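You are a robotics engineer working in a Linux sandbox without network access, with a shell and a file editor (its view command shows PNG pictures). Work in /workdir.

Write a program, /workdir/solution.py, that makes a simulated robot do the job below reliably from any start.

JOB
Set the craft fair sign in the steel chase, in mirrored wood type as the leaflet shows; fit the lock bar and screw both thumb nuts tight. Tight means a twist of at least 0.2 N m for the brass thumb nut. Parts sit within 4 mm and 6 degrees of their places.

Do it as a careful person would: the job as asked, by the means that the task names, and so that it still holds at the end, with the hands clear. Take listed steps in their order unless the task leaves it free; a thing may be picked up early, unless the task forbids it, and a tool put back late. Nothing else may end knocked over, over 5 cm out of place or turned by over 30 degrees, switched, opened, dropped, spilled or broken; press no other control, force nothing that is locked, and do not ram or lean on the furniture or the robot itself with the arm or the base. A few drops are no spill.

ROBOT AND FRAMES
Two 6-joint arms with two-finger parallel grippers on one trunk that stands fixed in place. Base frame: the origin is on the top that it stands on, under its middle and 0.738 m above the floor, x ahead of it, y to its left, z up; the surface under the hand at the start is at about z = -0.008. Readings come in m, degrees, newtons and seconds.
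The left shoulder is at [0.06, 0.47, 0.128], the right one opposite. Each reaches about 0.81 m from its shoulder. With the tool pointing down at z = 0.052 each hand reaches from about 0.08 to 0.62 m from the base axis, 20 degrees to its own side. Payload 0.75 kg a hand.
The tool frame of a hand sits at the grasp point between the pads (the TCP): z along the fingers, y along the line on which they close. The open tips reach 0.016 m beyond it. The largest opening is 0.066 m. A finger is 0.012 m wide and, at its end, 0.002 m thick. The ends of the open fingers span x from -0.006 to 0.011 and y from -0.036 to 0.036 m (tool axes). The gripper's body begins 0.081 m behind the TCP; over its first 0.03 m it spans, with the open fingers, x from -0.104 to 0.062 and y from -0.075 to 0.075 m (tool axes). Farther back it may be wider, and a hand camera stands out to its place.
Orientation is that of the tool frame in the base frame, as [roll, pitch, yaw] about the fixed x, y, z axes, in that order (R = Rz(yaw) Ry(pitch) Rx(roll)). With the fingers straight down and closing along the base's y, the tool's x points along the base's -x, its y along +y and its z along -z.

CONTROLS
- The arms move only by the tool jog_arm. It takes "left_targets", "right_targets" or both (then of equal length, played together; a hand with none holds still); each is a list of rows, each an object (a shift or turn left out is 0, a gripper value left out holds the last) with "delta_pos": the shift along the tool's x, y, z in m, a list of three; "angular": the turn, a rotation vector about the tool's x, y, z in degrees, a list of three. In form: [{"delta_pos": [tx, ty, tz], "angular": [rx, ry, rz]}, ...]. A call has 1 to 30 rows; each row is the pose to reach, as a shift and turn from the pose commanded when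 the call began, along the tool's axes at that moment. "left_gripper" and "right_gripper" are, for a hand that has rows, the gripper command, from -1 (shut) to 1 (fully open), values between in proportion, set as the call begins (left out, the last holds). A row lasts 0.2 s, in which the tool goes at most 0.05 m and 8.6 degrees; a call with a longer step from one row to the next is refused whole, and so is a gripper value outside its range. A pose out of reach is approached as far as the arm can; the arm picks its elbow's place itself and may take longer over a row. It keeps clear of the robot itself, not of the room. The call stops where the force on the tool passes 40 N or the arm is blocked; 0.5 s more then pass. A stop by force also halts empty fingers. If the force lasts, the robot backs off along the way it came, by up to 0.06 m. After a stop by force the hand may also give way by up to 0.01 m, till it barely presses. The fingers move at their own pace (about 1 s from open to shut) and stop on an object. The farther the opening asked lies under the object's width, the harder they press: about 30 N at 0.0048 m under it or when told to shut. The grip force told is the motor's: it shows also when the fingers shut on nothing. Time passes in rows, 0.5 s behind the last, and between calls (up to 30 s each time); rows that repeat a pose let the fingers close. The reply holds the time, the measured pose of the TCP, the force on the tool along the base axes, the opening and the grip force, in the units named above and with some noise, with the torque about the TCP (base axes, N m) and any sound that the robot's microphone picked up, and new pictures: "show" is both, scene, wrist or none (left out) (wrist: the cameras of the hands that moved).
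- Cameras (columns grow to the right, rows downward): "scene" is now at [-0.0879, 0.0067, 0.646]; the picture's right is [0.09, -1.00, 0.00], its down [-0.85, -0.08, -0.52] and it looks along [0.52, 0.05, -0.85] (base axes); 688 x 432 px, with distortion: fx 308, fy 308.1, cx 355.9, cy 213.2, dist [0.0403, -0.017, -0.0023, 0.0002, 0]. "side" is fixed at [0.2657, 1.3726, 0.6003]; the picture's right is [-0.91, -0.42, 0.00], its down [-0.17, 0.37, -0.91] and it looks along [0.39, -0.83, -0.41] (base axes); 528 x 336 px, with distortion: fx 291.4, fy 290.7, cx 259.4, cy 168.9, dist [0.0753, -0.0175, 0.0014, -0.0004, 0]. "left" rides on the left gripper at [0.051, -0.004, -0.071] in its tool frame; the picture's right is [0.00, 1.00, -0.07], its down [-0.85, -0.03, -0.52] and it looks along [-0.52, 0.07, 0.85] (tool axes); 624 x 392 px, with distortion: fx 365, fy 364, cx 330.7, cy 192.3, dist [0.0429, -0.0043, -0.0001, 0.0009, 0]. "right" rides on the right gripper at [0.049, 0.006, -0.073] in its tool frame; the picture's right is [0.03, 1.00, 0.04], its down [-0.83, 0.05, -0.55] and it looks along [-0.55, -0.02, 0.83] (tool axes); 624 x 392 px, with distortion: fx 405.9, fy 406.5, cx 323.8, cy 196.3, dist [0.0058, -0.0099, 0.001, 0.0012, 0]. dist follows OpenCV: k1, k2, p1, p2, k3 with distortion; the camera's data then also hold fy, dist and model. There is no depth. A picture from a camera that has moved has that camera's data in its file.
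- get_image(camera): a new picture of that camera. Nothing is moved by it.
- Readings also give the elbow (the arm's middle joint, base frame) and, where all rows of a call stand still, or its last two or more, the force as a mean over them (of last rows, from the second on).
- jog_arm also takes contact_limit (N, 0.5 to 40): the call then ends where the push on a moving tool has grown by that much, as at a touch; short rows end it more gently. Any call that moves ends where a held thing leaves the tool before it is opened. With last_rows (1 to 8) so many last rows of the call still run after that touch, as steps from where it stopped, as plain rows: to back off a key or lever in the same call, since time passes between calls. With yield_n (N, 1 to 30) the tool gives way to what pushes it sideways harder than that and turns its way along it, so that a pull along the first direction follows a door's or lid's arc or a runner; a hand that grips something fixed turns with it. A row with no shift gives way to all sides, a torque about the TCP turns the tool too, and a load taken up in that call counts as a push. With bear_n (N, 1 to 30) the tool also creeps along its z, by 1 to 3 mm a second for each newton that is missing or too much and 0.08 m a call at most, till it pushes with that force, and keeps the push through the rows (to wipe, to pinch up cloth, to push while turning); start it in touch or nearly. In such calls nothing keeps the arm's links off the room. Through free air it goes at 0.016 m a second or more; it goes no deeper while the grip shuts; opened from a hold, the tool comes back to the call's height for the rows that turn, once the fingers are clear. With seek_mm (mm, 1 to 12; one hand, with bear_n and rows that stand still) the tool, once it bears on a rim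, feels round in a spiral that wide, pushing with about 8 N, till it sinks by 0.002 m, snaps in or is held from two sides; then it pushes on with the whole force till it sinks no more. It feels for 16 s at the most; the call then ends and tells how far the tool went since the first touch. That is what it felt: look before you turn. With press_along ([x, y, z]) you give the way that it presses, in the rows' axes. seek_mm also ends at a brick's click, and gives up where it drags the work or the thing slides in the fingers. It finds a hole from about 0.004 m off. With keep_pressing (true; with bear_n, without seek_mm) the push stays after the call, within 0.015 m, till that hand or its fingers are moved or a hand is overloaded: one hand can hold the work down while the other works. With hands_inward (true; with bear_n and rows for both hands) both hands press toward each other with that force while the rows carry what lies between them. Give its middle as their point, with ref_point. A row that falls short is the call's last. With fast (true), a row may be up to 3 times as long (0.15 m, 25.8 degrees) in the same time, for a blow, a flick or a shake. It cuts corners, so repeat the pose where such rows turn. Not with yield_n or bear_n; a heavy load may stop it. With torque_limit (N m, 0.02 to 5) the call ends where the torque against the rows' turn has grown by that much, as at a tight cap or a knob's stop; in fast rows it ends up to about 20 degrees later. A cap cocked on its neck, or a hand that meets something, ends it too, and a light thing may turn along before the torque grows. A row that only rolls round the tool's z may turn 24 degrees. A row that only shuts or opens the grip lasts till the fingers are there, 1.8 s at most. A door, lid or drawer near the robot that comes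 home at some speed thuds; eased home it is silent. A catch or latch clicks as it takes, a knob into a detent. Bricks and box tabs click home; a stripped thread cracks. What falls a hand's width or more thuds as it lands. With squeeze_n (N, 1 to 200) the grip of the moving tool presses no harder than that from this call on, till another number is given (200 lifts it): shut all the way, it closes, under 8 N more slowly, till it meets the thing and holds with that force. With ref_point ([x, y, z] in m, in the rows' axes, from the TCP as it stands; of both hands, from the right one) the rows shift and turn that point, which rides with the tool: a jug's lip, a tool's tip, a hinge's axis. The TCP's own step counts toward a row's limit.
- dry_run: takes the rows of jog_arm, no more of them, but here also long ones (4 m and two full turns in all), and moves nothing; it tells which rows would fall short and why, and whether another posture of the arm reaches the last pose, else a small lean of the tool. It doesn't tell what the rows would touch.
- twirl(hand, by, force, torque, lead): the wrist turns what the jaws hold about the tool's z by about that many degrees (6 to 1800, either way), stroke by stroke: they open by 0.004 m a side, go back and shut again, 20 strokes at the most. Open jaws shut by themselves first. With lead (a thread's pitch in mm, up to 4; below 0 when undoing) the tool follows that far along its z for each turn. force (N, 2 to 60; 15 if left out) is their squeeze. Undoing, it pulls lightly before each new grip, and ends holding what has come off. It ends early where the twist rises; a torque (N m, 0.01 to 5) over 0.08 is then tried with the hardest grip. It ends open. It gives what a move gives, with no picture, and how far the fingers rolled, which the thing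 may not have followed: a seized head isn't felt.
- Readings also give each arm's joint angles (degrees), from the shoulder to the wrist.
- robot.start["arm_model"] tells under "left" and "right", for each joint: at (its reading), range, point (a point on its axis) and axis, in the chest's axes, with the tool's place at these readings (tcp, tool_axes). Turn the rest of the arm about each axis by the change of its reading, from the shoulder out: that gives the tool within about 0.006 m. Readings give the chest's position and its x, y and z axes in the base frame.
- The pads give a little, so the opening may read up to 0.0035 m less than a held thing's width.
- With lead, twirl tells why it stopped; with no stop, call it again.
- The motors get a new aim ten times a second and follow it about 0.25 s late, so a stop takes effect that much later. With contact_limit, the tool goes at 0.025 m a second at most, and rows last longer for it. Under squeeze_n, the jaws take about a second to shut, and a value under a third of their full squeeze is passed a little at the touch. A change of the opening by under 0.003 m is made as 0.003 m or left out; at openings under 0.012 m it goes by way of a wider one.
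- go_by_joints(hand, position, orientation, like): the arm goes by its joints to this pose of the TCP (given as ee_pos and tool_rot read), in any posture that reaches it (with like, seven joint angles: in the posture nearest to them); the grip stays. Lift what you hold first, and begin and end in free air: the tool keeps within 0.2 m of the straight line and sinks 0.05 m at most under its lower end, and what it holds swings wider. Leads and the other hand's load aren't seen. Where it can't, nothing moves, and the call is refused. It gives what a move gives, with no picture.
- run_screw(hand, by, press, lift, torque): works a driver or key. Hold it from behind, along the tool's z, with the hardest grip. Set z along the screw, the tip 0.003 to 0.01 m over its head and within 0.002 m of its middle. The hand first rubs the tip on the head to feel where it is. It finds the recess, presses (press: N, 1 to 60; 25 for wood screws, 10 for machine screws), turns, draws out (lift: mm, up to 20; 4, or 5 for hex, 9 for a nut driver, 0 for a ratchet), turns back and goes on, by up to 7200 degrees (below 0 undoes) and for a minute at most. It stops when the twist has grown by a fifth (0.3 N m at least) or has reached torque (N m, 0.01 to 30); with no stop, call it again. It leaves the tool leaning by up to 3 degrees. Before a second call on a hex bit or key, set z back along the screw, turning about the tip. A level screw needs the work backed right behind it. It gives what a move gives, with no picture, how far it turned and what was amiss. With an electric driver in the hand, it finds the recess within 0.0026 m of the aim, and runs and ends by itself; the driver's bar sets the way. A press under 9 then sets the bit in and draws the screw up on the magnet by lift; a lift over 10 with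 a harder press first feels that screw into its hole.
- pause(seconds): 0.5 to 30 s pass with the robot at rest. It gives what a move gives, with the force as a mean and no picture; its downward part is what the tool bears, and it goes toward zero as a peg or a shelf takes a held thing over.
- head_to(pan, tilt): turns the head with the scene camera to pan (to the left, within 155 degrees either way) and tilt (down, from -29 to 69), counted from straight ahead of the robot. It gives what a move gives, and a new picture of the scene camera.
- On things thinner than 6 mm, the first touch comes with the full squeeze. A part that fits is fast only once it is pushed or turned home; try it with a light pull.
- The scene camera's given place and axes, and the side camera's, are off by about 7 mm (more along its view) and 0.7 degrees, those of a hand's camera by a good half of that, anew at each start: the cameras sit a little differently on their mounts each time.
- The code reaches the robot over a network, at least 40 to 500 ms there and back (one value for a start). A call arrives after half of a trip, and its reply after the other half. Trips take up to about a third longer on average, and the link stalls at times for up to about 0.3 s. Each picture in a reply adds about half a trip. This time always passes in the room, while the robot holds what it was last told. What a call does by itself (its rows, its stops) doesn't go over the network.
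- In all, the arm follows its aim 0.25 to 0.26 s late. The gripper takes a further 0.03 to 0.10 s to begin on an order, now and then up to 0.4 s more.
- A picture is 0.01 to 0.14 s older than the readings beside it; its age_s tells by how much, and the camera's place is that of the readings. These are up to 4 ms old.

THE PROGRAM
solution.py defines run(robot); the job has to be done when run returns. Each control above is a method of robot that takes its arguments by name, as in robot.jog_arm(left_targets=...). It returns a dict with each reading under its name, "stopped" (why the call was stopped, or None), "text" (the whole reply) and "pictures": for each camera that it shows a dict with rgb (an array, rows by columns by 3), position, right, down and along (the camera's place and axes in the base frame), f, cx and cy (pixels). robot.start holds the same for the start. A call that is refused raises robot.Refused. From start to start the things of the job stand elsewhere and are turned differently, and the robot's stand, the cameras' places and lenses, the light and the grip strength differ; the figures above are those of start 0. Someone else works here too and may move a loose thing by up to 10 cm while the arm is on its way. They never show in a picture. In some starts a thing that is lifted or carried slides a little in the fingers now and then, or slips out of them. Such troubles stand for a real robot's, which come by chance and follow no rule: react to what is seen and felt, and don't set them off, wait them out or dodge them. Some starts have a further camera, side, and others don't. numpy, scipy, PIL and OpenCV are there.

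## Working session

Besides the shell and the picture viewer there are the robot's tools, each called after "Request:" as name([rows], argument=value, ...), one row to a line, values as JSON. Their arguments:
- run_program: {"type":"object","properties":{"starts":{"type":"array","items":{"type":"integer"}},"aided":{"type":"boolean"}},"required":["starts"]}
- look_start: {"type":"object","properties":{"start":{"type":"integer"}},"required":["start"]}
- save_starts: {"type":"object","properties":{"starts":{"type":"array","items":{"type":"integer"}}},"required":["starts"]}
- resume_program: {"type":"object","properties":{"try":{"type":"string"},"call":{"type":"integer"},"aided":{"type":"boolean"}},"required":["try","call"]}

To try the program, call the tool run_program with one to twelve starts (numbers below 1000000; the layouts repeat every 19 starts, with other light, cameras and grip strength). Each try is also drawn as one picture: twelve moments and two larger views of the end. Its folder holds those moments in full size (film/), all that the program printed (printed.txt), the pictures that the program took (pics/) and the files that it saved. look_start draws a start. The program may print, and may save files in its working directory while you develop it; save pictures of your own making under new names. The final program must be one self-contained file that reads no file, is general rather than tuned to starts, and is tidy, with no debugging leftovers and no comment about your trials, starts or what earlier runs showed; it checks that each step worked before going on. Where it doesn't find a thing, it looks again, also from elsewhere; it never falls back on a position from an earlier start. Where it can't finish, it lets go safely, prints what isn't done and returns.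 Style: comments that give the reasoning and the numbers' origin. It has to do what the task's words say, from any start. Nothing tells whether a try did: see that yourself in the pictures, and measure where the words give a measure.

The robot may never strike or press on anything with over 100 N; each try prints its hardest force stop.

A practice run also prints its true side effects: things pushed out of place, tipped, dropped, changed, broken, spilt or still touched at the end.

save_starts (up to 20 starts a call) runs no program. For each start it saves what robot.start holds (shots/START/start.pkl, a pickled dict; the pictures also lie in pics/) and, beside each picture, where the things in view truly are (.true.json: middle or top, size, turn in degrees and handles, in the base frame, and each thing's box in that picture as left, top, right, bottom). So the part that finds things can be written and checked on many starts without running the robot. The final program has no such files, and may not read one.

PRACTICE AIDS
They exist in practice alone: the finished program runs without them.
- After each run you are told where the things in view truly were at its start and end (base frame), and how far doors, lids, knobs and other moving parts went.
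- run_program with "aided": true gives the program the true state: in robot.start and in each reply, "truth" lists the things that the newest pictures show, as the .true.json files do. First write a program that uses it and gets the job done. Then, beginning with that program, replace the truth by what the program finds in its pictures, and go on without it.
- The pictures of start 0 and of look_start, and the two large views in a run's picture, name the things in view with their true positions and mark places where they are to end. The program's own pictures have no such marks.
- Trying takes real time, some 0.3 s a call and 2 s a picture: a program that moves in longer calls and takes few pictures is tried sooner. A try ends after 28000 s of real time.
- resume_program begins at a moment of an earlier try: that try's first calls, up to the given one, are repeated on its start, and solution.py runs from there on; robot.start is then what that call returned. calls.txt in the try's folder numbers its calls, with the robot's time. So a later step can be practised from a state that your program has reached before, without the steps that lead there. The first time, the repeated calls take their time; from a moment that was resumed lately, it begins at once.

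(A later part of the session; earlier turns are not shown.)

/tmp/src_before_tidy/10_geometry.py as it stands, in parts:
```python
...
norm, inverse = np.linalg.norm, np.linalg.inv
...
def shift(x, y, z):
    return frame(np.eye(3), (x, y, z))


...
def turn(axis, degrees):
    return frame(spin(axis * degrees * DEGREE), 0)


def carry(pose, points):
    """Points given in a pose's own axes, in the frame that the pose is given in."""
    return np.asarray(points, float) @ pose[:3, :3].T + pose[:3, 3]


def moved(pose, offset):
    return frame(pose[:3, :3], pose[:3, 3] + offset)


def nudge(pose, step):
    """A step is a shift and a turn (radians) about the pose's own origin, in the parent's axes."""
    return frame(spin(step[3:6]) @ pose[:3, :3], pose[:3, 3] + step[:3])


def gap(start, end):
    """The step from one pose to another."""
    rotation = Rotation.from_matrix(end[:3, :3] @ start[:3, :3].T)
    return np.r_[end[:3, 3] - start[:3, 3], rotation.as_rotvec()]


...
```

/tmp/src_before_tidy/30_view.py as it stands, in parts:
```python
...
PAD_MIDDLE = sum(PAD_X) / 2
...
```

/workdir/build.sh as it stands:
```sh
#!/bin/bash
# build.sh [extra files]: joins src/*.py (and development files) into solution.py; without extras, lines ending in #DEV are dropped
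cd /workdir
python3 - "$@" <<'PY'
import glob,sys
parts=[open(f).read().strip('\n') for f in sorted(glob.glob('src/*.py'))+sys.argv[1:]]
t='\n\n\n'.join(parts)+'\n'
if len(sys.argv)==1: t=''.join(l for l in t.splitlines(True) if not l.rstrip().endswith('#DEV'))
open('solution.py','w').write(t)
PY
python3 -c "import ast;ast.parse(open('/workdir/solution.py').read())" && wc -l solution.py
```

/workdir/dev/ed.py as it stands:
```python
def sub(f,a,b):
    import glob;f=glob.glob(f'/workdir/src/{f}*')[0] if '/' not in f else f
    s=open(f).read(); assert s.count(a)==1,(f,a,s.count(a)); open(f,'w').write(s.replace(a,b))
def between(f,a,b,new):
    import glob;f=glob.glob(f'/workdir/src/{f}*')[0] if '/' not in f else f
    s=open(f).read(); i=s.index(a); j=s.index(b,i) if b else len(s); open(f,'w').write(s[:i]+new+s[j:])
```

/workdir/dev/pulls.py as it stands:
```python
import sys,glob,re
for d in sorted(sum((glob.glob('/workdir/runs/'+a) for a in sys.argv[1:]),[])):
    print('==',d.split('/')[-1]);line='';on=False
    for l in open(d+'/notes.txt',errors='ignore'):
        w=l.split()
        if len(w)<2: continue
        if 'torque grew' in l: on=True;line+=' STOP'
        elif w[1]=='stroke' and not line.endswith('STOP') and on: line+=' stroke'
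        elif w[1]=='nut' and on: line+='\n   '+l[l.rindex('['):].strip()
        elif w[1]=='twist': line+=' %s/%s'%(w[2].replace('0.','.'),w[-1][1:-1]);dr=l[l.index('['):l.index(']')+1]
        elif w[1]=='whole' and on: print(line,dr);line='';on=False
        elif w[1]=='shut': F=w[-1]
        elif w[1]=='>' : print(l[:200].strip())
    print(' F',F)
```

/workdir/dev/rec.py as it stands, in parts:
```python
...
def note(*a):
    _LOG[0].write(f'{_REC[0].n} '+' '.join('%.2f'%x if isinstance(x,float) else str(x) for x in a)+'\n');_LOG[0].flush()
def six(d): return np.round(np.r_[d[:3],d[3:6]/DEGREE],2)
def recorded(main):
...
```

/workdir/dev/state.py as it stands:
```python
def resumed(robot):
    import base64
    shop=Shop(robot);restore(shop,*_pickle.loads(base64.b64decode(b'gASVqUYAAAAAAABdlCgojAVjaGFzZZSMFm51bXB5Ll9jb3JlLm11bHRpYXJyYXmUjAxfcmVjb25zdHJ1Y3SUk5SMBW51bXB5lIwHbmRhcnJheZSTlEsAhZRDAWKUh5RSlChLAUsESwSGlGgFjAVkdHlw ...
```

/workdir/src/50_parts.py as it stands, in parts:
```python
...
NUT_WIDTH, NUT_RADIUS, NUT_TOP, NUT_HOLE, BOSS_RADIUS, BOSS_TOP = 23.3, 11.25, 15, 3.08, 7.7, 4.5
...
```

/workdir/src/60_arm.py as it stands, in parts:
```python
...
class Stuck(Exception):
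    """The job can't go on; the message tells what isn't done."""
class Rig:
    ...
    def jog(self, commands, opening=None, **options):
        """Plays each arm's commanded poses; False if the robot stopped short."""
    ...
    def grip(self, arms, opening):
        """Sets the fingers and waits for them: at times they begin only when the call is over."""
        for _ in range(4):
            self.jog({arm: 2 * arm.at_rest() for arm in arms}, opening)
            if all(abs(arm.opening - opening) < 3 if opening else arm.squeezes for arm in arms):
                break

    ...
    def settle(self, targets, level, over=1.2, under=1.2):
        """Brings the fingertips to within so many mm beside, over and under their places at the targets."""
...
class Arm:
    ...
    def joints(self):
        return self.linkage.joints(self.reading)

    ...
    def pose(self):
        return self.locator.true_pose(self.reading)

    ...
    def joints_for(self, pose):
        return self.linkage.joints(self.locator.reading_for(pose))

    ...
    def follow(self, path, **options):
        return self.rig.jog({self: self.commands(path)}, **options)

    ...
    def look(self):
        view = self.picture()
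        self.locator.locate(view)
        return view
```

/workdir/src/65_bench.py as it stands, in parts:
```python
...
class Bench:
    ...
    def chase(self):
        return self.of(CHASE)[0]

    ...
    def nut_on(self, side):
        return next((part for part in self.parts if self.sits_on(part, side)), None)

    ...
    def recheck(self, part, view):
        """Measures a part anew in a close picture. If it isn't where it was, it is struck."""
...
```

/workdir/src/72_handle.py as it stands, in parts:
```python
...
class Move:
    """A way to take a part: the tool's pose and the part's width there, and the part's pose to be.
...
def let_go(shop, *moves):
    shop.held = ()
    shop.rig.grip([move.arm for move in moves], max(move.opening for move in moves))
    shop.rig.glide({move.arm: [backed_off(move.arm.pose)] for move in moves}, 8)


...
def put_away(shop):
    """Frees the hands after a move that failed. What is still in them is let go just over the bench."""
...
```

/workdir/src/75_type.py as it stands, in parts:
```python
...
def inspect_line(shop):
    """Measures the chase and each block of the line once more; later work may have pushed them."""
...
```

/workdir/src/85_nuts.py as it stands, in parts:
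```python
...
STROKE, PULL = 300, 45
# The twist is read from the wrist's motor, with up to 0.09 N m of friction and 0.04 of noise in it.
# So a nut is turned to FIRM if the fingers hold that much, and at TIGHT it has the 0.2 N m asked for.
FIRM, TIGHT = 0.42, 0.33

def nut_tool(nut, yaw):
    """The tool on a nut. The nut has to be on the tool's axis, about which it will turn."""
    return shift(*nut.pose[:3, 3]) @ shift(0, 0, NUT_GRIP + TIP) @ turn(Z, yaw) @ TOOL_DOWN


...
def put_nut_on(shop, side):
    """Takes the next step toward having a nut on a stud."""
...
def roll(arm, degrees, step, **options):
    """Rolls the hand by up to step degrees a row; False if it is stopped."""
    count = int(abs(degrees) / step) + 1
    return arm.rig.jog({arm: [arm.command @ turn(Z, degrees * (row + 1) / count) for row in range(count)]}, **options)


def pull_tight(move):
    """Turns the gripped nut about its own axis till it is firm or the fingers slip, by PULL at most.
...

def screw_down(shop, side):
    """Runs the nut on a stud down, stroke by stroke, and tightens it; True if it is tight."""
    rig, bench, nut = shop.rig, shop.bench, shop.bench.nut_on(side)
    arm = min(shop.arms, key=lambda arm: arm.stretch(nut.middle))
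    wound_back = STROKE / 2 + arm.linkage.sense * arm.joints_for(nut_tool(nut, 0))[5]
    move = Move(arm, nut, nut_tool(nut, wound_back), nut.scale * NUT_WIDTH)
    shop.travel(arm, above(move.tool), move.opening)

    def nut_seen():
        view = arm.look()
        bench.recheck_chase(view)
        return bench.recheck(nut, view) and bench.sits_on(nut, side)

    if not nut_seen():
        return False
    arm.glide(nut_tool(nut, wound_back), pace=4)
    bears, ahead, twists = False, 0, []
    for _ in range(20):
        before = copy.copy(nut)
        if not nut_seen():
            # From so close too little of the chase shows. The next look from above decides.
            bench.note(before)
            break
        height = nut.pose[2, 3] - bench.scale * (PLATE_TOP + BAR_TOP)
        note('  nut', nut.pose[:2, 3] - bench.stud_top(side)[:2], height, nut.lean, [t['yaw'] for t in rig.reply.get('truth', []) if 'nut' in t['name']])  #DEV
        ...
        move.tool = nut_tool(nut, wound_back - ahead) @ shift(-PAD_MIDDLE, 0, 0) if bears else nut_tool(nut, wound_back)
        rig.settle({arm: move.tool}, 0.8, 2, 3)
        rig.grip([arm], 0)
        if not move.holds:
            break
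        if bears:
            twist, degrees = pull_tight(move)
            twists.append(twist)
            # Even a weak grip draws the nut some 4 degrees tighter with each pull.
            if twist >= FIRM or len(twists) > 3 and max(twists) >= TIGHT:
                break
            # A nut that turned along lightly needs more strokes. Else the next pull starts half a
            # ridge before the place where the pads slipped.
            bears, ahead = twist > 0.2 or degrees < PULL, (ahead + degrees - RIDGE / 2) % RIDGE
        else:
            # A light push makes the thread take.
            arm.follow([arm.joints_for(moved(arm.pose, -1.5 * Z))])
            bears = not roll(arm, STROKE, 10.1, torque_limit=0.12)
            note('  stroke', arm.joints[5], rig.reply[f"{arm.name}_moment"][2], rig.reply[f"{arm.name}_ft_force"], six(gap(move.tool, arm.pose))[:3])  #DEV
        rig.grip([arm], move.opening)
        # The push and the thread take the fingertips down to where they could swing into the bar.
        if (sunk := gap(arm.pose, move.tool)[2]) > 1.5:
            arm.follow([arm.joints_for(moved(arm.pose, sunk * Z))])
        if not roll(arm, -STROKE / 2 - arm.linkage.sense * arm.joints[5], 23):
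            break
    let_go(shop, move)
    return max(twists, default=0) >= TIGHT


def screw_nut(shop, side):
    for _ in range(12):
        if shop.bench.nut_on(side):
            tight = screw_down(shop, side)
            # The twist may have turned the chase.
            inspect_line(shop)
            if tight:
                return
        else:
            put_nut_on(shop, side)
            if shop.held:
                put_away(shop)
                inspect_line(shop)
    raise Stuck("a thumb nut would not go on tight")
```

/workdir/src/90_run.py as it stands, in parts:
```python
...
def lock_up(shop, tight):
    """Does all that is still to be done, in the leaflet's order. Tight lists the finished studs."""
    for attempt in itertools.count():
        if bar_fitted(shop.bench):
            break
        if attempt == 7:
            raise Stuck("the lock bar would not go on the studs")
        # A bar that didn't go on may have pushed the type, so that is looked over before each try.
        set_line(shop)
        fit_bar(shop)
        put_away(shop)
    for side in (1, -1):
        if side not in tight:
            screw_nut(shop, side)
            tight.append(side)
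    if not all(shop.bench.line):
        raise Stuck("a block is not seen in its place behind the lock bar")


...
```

```bash
cd /workdir && cat dev/mkstate.py; echo ----; cat dev/x.py; echo ----; cut -c1-200 dev/state.py; python3 dev/pulls.py '032_start11*'; python3 dev/pulls.py '033*'
```

```text
# mkstate.py run call -> dev/state.py with resumed(robot), the program's state after that call
exec(open('/workdir/dev/lib.py').read())
import base64
at=replay(sys.argv[1]);n=int(sys.argv[2]);s=at.snap(n+1);c=at.R[n][2]['snap'][2] if n+1<len(at.R) else s[2]
open('/workdir/dev/state.py','w').write(f'''def resumed(robot):
    import base64
    shop=Shop(robot);restore(shop,*_pickle.loads(base64.b64decode({base64.b64encode(pickle.dumps((s,c)))!r})));return shop
''')
----
def main(robot):
    global FIRM
    FIRM=.6
    shop=resumed(robot);rig,bench=shop.rig,shop.bench
    def yaws(): return [(t['yaw'],t.get('middle')) for t in rig.reply.get('truth',[]) if 'nut' in t['name']]
    nut=bench.nut_on(-1);arm=shop.arms[1];ahead=12
    wb=STROKE/2+arm.linkage.sense*arm.joints_for(nut_tool(nut,0))[5]
    move=Move(arm,nut,nut_tool(nut,wb),nut.scale*NUT_WIDTH)
    for lean in (.5,.5,.3,.7,0,.5):
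        move.tool=nut_tool(nut,wb-ahead)@shift(-PAD_MIDDLE,0,0)
        rig.settle({arm:move.tool},.8,2,3);rig.grip([arm],0);p0=arm.pose
        rig.jog({arm:[nudge(arm.command,lean*gap(arm.command,arm.reading))]})
        twist,flat=pull_tight(move);ahead=(ahead+flat-9)%30
        note('did',lean,six(gap(p0,arm.pose)),rig.reply['right_ft_force'])
        rig.grip([arm],move.opening)
        if (sunk := gap(arm.pose, move.tool)[2]) > 1.5: arm.follow([arm.joints_for(moved(arm.pose, sunk * Z))])
        roll(arm, -STROKE / 2 - arm.linkage.sense * arm.joints[5], 23)
        v=arm.look();b=nut.pose.copy();ok=bench.recheck(nut,v);note('seen',ok,six(gap(b,nut.pose))[:3],yaws())
        if not ok: break
    let_go(shop,move)
run=recorded(main)
----
def resumed(robot):
    import base64
    shop=Shop(robot);restore(shop,*_pickle.loads(base64.b64decode(b'gASVqUYAAAAAAABdlCgojAVjaGFzZZSMFm51bXB5Ll9jb3JlLm11bHRpYXJyYXmUjAxfcmVjb25zdHJ1Y3SUk5SMBW51bXB5lIwHbmRhcnJheZSTlEsAhZRDAWKUh5RSlChL
== 032_start110
 STOP
   [141.0, -116.0] .24/3.2 .23/3.5 .16/3.5 .00/3.2 .00/3.2 .00/3.0 -.08/2.5 .09/2.5 .19/2.5 .28/2.5 .33/2.5 .30/2.7 .25/3.0
   [134.0, -116.0] -.07/2.5 .11/2.5 .26/2.5 .24/2.5 .37/2.5 .35/2.7 .33/3.0
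   [130.0, -116.0] .25/2.5 .39/2.5 .36/3.0
   [127.0, -116.0] .03/3.0 .03/2.7 .19/2.5 .33/2.5 .31/2.5 .35/2.7 .29/3.0 [ 0.01 -0.34]
485   > jog_arm stopped in row 8 (left hand): the held thing left the tool; the commanded pose is now the measured one
 STOP
   [125.0, -133.0] .03/2.7 .08/2.5 .17/2.5 .22/2.5 .27/2.5 .30/2.5 .26/2.7 .22/3.0
   [125.0, -140.0] .02/2.5 .13/2.5 .17/2.5 .29/2.5 .25/2.7 .23/2.7 .23/3.0
   [125.0, -144.0] .02/2.7 .10/2.5 .20/2.5 .27/2.5 .30/2.5 .29/2.7 .25/3.0
   [125.0, -148.0] .03/2.5 .18/2.5 .26/2.5 .28/2.5 .30/2.7 .23/3.0
   [125.0, -152.0] -.05/2.7 .08/2.5 .22/2.5 .37/2.5 .36/2.7 .23/3.0 [-0.09  1.35]
 F 21.6
== 032_start111
 STOP
   [64.0, -151.0] .15/2.6 .16/2.6 .05/2.2 .07/1.8 .01/1.8 .16/1.8 .20/1.5 .26/1.5 .33/1.8 .33/1.8 .45/1.8 [-0.21 -0.16]
 STOP
   [53.0, 24.0] .21/2.6 .06/2.2 .16/2.2 .00/1.8 .20/1.8 .26/1.5 .31/1.5
   [53.0, 21.0] .17/1.8 .24/1.5 .30/1.5 .31/1.8 .33/1.8 .29/1.8 [-4.03  0.73]
 F 33.4
== 033_start111Traceback (most recent call last):
  File "/workdir/dev/pulls.py", line 14, in <module>
    print(' F',F)
               ^
NameError: name 'F' is not defined
```

```bash
cd /workdir && python3 dev/mkstate.py 036_start1007 431 && cat > dev/x.py <<'E'
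def main(robot):
    shop=resumed(robot);rig,bench=shop.rig,shop.bench
    def yaws(): return [(t['yaw'],t.get('middle')) for t in rig.reply.get('truth',[]) if 'nut' in t['name']]
    nut=bench.nut_on(1);arm=shop.arms[0];ahead=0
    wb=STROKE/2+arm.linkage.sense*arm.joints_for(nut_tool(nut,0))[5]
    move=Move(arm,nut,nut_tool(nut,wb),nut.scale*NUT_WIDTH)
    def after():
        rig.grip([arm],move.opening)
        if (sunk := gap(arm.pose, move.tool)[2]) > 1.5: arm.follow([arm.joints_for(moved(arm.pose, sunk * Z))])
        roll(arm, -STROKE / 2 - arm.linkage.sense * arm.joints[5], 23)
        v=arm.look();b=nut.pose.copy();ok=bench.recheck(nut,v);note('seen',ok,six(gap(b,nut.pose))[:3],yaws());return ok
    arm.look();note('start',yaws())
    # free slow roll: wrist friction
    for k in range(6):
        rig.jog({arm:[arm.command@turn(Z,row/10) for row in range(1,31)]});note('free',rig.reply['left_moment'][2])
    roll(arm, -STROKE / 2 - arm.linkage.sense * arm.joints[5], 23)
    for k in range(9):
        move.tool=nut_tool(nut,wb-ahead)@shift(-PAD_MIDDLE,0,0)
        rig.settle({arm:move.tool},.8,2,3);rig.grip([arm],0)
        twist,deg=pull_tight(move);ahead=(ahead+deg-15)%30
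        if not after(): break
    ahead+=9
    for k in range(7):
        move.tool=nut_tool(nut,wb-ahead-30)@shift(-PAD_MIDDLE,0,0)
        rig.settle({arm:move.tool},.8,2,3);rig.grip([arm],0)
        rig.jog({arm: [nudge(arm.command, gap(arm.command, arm.reading) / 2)]})
        axis = shift(*carry(inverse(move.tool), move.part.middle))
        for d in range(4):
            rig.jog({arm: [arm.command @ axis @ turn(Z, -row / 10) @ inverse(axis) for row in range(1, 31)]})
            note('undo',rig.reply['left_moment'][2],arm.opening,arm.joints[5])
        ahead=(ahead-8)%30
        if not after(): break
    let_go(shop,move)
run=recorded(main)
E
./build.sh dev/rec.py dev/state.py dev/x.py
```

```text
2722 solution.py
```

Request:
resume_program(try="036_start1007", call=431, aided=true)

```text
start 1007: the program ran to its end; ended at 1849 s after 228 calls; force stops 0; side effects: none; picture: runs/037_start1007/film.png
truly, at the start (base frame, m): steel type chase middle [0.293, 0.107, 0.019], turned -95.0 degrees; letter r block middle [0.242, -0.282, 0.014], turned -111.0 degrees; letter i block middle [0.227, 0.447, 0.014], turned 150.0 degrees; letter a block middle [0.252, 0.325, 0.014], turned 113.0 degrees; letter f block middle [0.289, 0.483, 0.014], turned -124.0 degrees; flower block middle [0.127, -0.255, 0.002], turned -179.0 degrees; letter t block middle [0.463, 0.319, 0.014], turned -149.0 degrees; letter f block middle [0.302, -0.243, 0.014], turned 4.0 degrees; letter a block middle [0.29, -0.303, 0.014], turned 163.0 degrees; letter r block middle [0.157, -0.16, 0.014], turned 175.0 degrees; letter c block middle [0.285, 0.404, 0.014], turned 121.0 degrees; lock bar middle [0.205, 0.084, 0.009], turned 88.0 degrees; brass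 thumb nut middle [0.452, 0.265, 0.011], turned -48.0 degrees; brass thumb nut middle [0.44, -0.063, 0.011], turned 66.0 degrees; blue work board middle [0.339, 0.077, -0.002], turned -93.0 degrees; typesetting leaflet middle [0.652, 0.093, 0.124], turned -93.0 degrees
truly, at the end (base frame, m): steel type chase middle [0.292, 0.107, 0.019], turned -95.0 degrees; letter r block middle [0.288, 0.024, 0.024], turned -95.0 degrees; letter i block middle [0.304, 0.195, 0.024], turned -95.0 degrees; letter a block middle [0.302, 0.174, 0.024], turned -95.0 degrees; letter f block middle [0.3, 0.15, 0.024], turned -95.0 degrees; flower block middle [0.297, 0.124, 0.024], turned -95.0 degrees; letter t block middle [0.295, 0.098, 0.024], turned -95.0 degrees; letter f block middle [0.293, 0.076, 0.024], turned -95.0 degrees; letter a block middle [0.291, 0.052, 0.024], turned -95.0 degrees; letter r block middle [0.306, 0.214, 0.024], turned -95.0 degrees; letter c block middle [0.286, -0.002, 0.024], turned -95.0 degrees; lock bar middle [0.268, 0.109, 0.018], turned 85.0 degrees; brass thumb nut middle [0.282, 0.269, 0.032], turned -10.0 degrees; brass thumb nut middle [0.44, -0.063, 0.011], turned 66.0 degrees; blue work board middle [0.339, 0.077, -0.002], turned -93.0 degrees; purple t-shirt middle [0.282, -0.485, 0.024], its own corners (two of the hem, then the upper outer ends) [[0.194, -0.489, -0.007], [0.269, -0.479, -0.007], [0.323, -0.587, -0.007], [0.227, -0.407, -0.007]], the middle of its top edge [0.368, -0.516, -0.007], 21% lying open
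```

```bash
cd /workdir && awk '/twist|undo|free/{printf "%s/%s ", $3, ($2=="twist"?$NF:$4)} /seen|start|>/{print ""; print substr($0,1,120)}' runs/037_start1007/notes.txt
```

```text
1 start [(3.0, None), (66.0, None)]
0.03/ 0.00/ 0.01/ 0.01/ -0.01/ -0.02/ 0.15/22.00 0.23/22.00 0.24/22.00 0.27/22.00 0.26/22.40 0.22/22.40 0.24/22.40 0.19/22.80 
23 seen True [-0.08  0.08 -0.16] [(-10.0, None), (66.0, None)]
0.19/22.00 0.19/22.00 0.28/22.00 0.22/22.40 0.23/22.40 0.19/22.80 
39 seen True [-0.13 -0.04  0.07] [(-15.0, None), (66.0, None)]
0.15/22.00 0.16/22.00 0.29/22.00 0.31/22.00 0.31/22.40 0.21/22.40 0.18/22.80 
53 seen True [ 0.07 -0.1   0.29] [(-20.0, None), (66.0, None)]
0.16/22.00 0.19/22.00 0.26/22.00 0.28/22.40 0.31/22.40 0.29/22.40 0.23/22.80 
69 seen True [-0.09  0.08 -0.21] [(-24.0, None), (66.0, None)]
0.19/22.00 0.25/22.00 0.28/22.00 0.25/22.40 0.27/22.40 0.24/22.80 
83 seen True [ 0.07 -0.11  0.18] [(-27.0, None), (66.0, None)]
0.21/22.00 0.33/22.00 0.32/22.00 0.32/22.40 0.26/22.80 
98 seen True [-0.03  0.05 -0.06] [(-30.0, None), (66.0, None)]
0.14/22.00 0.19/22.00 0.27/22.00 0.29/22.40 0.29/22.40 0.23/22.80 
111 seen True [-0.01  0.09 -0.19] [(-32.0, None), (66.0, None)]
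0.29/22.00 0.34/22.40 0.23/22.40 0.17/22.80 
125 seen True [-0.06 -0.02  0.04] [(-34.0, None), (66.0, None)]
-0.03/22.00 0.06/22.00 0.24/22.00 0.30/22.00 0.27/22.40 0.23/22.40 0.21/22.80 
139 seen True [-0.06 -0.07  0.24] [(-34.0, None), (66.0, None)]
-0.04/22.00 -0.08/22.00 -0.17/22.00 -0.29/22.00 
150 seen True [-0.06  0.01 -0.11] [(-33.0, None), (66.0, None)]
-0.27/22.00 -0.33/22.00 -0.40/22.00 -0.34/22.00 
162 seen True [-0.02 -0.02  0.15] [(-27.0, None), (66.0, None)]
-0.25/22.40 -0.29/22.40 -0.30/22.80 -0.18/22.80 
176 seen True [-0.07 -0.   -0.08] [(-21.0, None), (66.0, None)]
-0.18/22.80 -0.17/22.80 -0.14/22.80 -0.24/22.80 
187 seen True [ 0.02 -0.05  0.06] [(-17.0, None), (66.0, None)]
-0.16/22.80 -0.16/22.80 -0.06/22.80 -0.06/22.80 
198 seen True [ 0.    0.05 -0.11] [(-14.0, None), (66.0, None)]
-0.03/22.80 -0.04/22.80 -0.07/22.40 0.01/22.40 
212 seen True [ 0.05 -0.11  0.3 ] [(-13.0, None), (66.0, None)]
-0.02/22.00 -0.14/22.00 -0.24/22.00 -0.27/22.00 
226 seen True [-0.01  0.06 -0.2 ] [(-10.0, None), (66.0, None)]
```

```bash
cd /workdir && cat > /tmp/e4.py <<'E'
exec(open('dev/ed.py').read())
between('85','# The twist is read from','def nut_tool','''# The twist is read from the wrist's motor, with some 0.05 N m of friction and 0.03 of noise in it.
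# So for the 0.2 N m asked for, a nut is turned to this reading if the fingers hold that much.
FIRM = 0.42


''')
sub('85','''def screw_down(shop, side):
    """Runs the nut on a stud down, stroke by stroke, and tightens it; True if it is tight."""
''','''def pulled_tight(twists):
    """Whether pulls with these twists will do. Each draws the nut some 3 degrees on, so a weak grip makes more."""
    return any(len(twists) >= pulls and max(twists) >= twist for pulls, twist in ((1, FIRM), (4, 0.33), (8, 0.28)))


def screw_down(shop, side, twists):
    """Runs the nut on a stud down, stroke by stroke, and tightens it. Each pull adds to the twists."""
''')
sub('85','bears, ahead, twists = False, 0, []','bears, ahead = False, 0')
sub('85','''            # Even a weak grip draws the nut some 4 degrees tighter with each pull.
            if twist >= FIRM or len(twists) > 3 and max(twists) >= TIGHT:
''','''            if pulled_tight(twists):
''')
between('85','''    return max(twists, default=0) >= TIGHT''',None,'''

def screw_nut(shop, side):
    """Gets a nut onto a stud and tight; False if it won't."""
    twists = []
    for _ in range(12):
        if shop.bench.nut_on(side):
            screw_down(shop, side, twists)
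            # The twist may have turned the chase.
            inspect_line(shop)
            if pulled_tight(twists) or len(twists) > 10:
                break
        else:
            put_nut_on(shop, side)
            if shop.held:
                put_away(shop)
                inspect_line(shop)
    return pulled_tight(twists)
''')
sub('90','''        if side not in tight:
            screw_nut(shop, side)
            tight.append(side)
''','''        if side not in tight and screw_nut(shop, side):
            tight.append(side)
    if len(tight) < 2:
        raise Stuck("a thumb nut would not go on tight")
''')
E
python3 /tmp/e4.py; ./build.sh dev/rec.py; sed -n 80,165p src/85_nuts.py
```

```text
2687 solution.py
        slips = arm.opening > narrowest + 0.45 or norm((arm.pose @ axis)[:2, 3] - start) > 2
        if not turned or most >= FIRM or slips:
            break
    return most, degrees


def pulled_tight(twists):
    """Whether pulls with these twists will do. Each draws the nut some 3 degrees on, so a weak grip makes more."""
    return any(len(twists) >= pulls and max(twists) >= twist for pulls, twist in ((1, FIRM), (4, 0.33), (8, 0.28)))


def screw_down(shop, side, twists):
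    """Runs the nut on a stud down, stroke by stroke, and tightens it. Each pull adds to the twists."""
    rig, bench, nut = shop.rig, shop.bench, shop.bench.nut_on(side)
    arm = min(shop.arms, key=lambda arm: arm.stretch(nut.middle))
    wound_back = STROKE / 2 + arm.linkage.sense * arm.joints_for(nut_tool(nut, 0))[5]
    move = Move(arm, nut, nut_tool(nut, wound_back), nut.scale * NUT_WIDTH)
    shop.travel(arm, above(move.tool), move.opening)

    def nut_seen():
        view = arm.look()
        bench.recheck_chase(view)
        return bench.recheck(nut, view) and bench.sits_on(nut, side)

    if not nut_seen():
        return False
    arm.glide(nut_tool(nut, wound_back), pace=4)
    bears, ahead = False, 0
    for _ in range(20):
        before = copy.copy(nut)
        if not nut_seen():
            # From so close too little of the chase shows. The next look from above decides.
            bench.note(before)
            break
        height = nut.pose[2, 3] - bench.scale * (PLATE_TOP + BAR_TOP)
        note('  nut', nut.pose[:2, 3] - bench.stud_top(side)[:2], height, nut.lean, [t['yaw'] for t in rig.reply.get('truth', []) if 'nut' in t['name']])  #DEV
        bears = bears and height < 2.5
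        # The middle of the pads, which hold best there, is not on the axis of the hand.
        move.tool = nut_tool(nut, wound_back - ahead) @ shift(-PAD_MIDDLE, 0, 0) if bears else nut_tool(nut, wound_back)
        rig.settle({arm: move.tool}, 0.8, 2, 3)
        rig.grip([arm], 0)
        if not move.holds:
            break
        if bears:
            twist, degrees = pull_tight(move)
            twists.append(twist)
            if pulled_tight(twists):
                break
            # A nut that turned along lightly needs more strokes. Else the next pull starts half a
            # ridge before the place where the pads slipped.
            bears, ahead = twist > 0.2 or degrees < PULL, (ahead + degrees - RIDGE / 2) % RIDGE
        else:
            # A light push makes the thread take.
            arm.follow([arm.joints_for(moved(arm.pose, -1.5 * Z))])
            bears = not roll(arm, STROKE, 10.1, torque_limit=0.12)
            note('  stroke', arm.joints[5], rig.reply[f"{arm.name}_moment"][2], rig.reply[f"{arm.name}_ft_force"], six(gap(move.tool, arm.pose))[:3])  #DEV
        rig.grip([arm], move.opening)
        # The push and the thread take the fingertips down to where they could swing into the bar.
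        if (sunk := gap(arm.pose, move.tool)[2]) > 1.5:
            arm.follow([arm.joints_for(moved(arm.pose, sunk * Z))])
        if not roll(arm, -STROKE / 2 - arm.linkage.sense * arm.joints[5], 23):
            break
    let_go(shop, move)


def screw_nut(shop, side):
    """Gets a nut onto a stud and tight; False if it won't."""
    twists = []
    for _ in range(12):
        if shop.bench.nut_on(side):
            screw_down(shop, side, twists)
            # The twist may have turned the chase.
            inspect_line(shop)
            if pulled_tight(twists) or len(twists) > 10:
                break
        else:
            put_nut_on(shop, side)
            if shop.held:
                put_away(shop)
                inspect_line(shop)
    return pulled_tight(twists)
```

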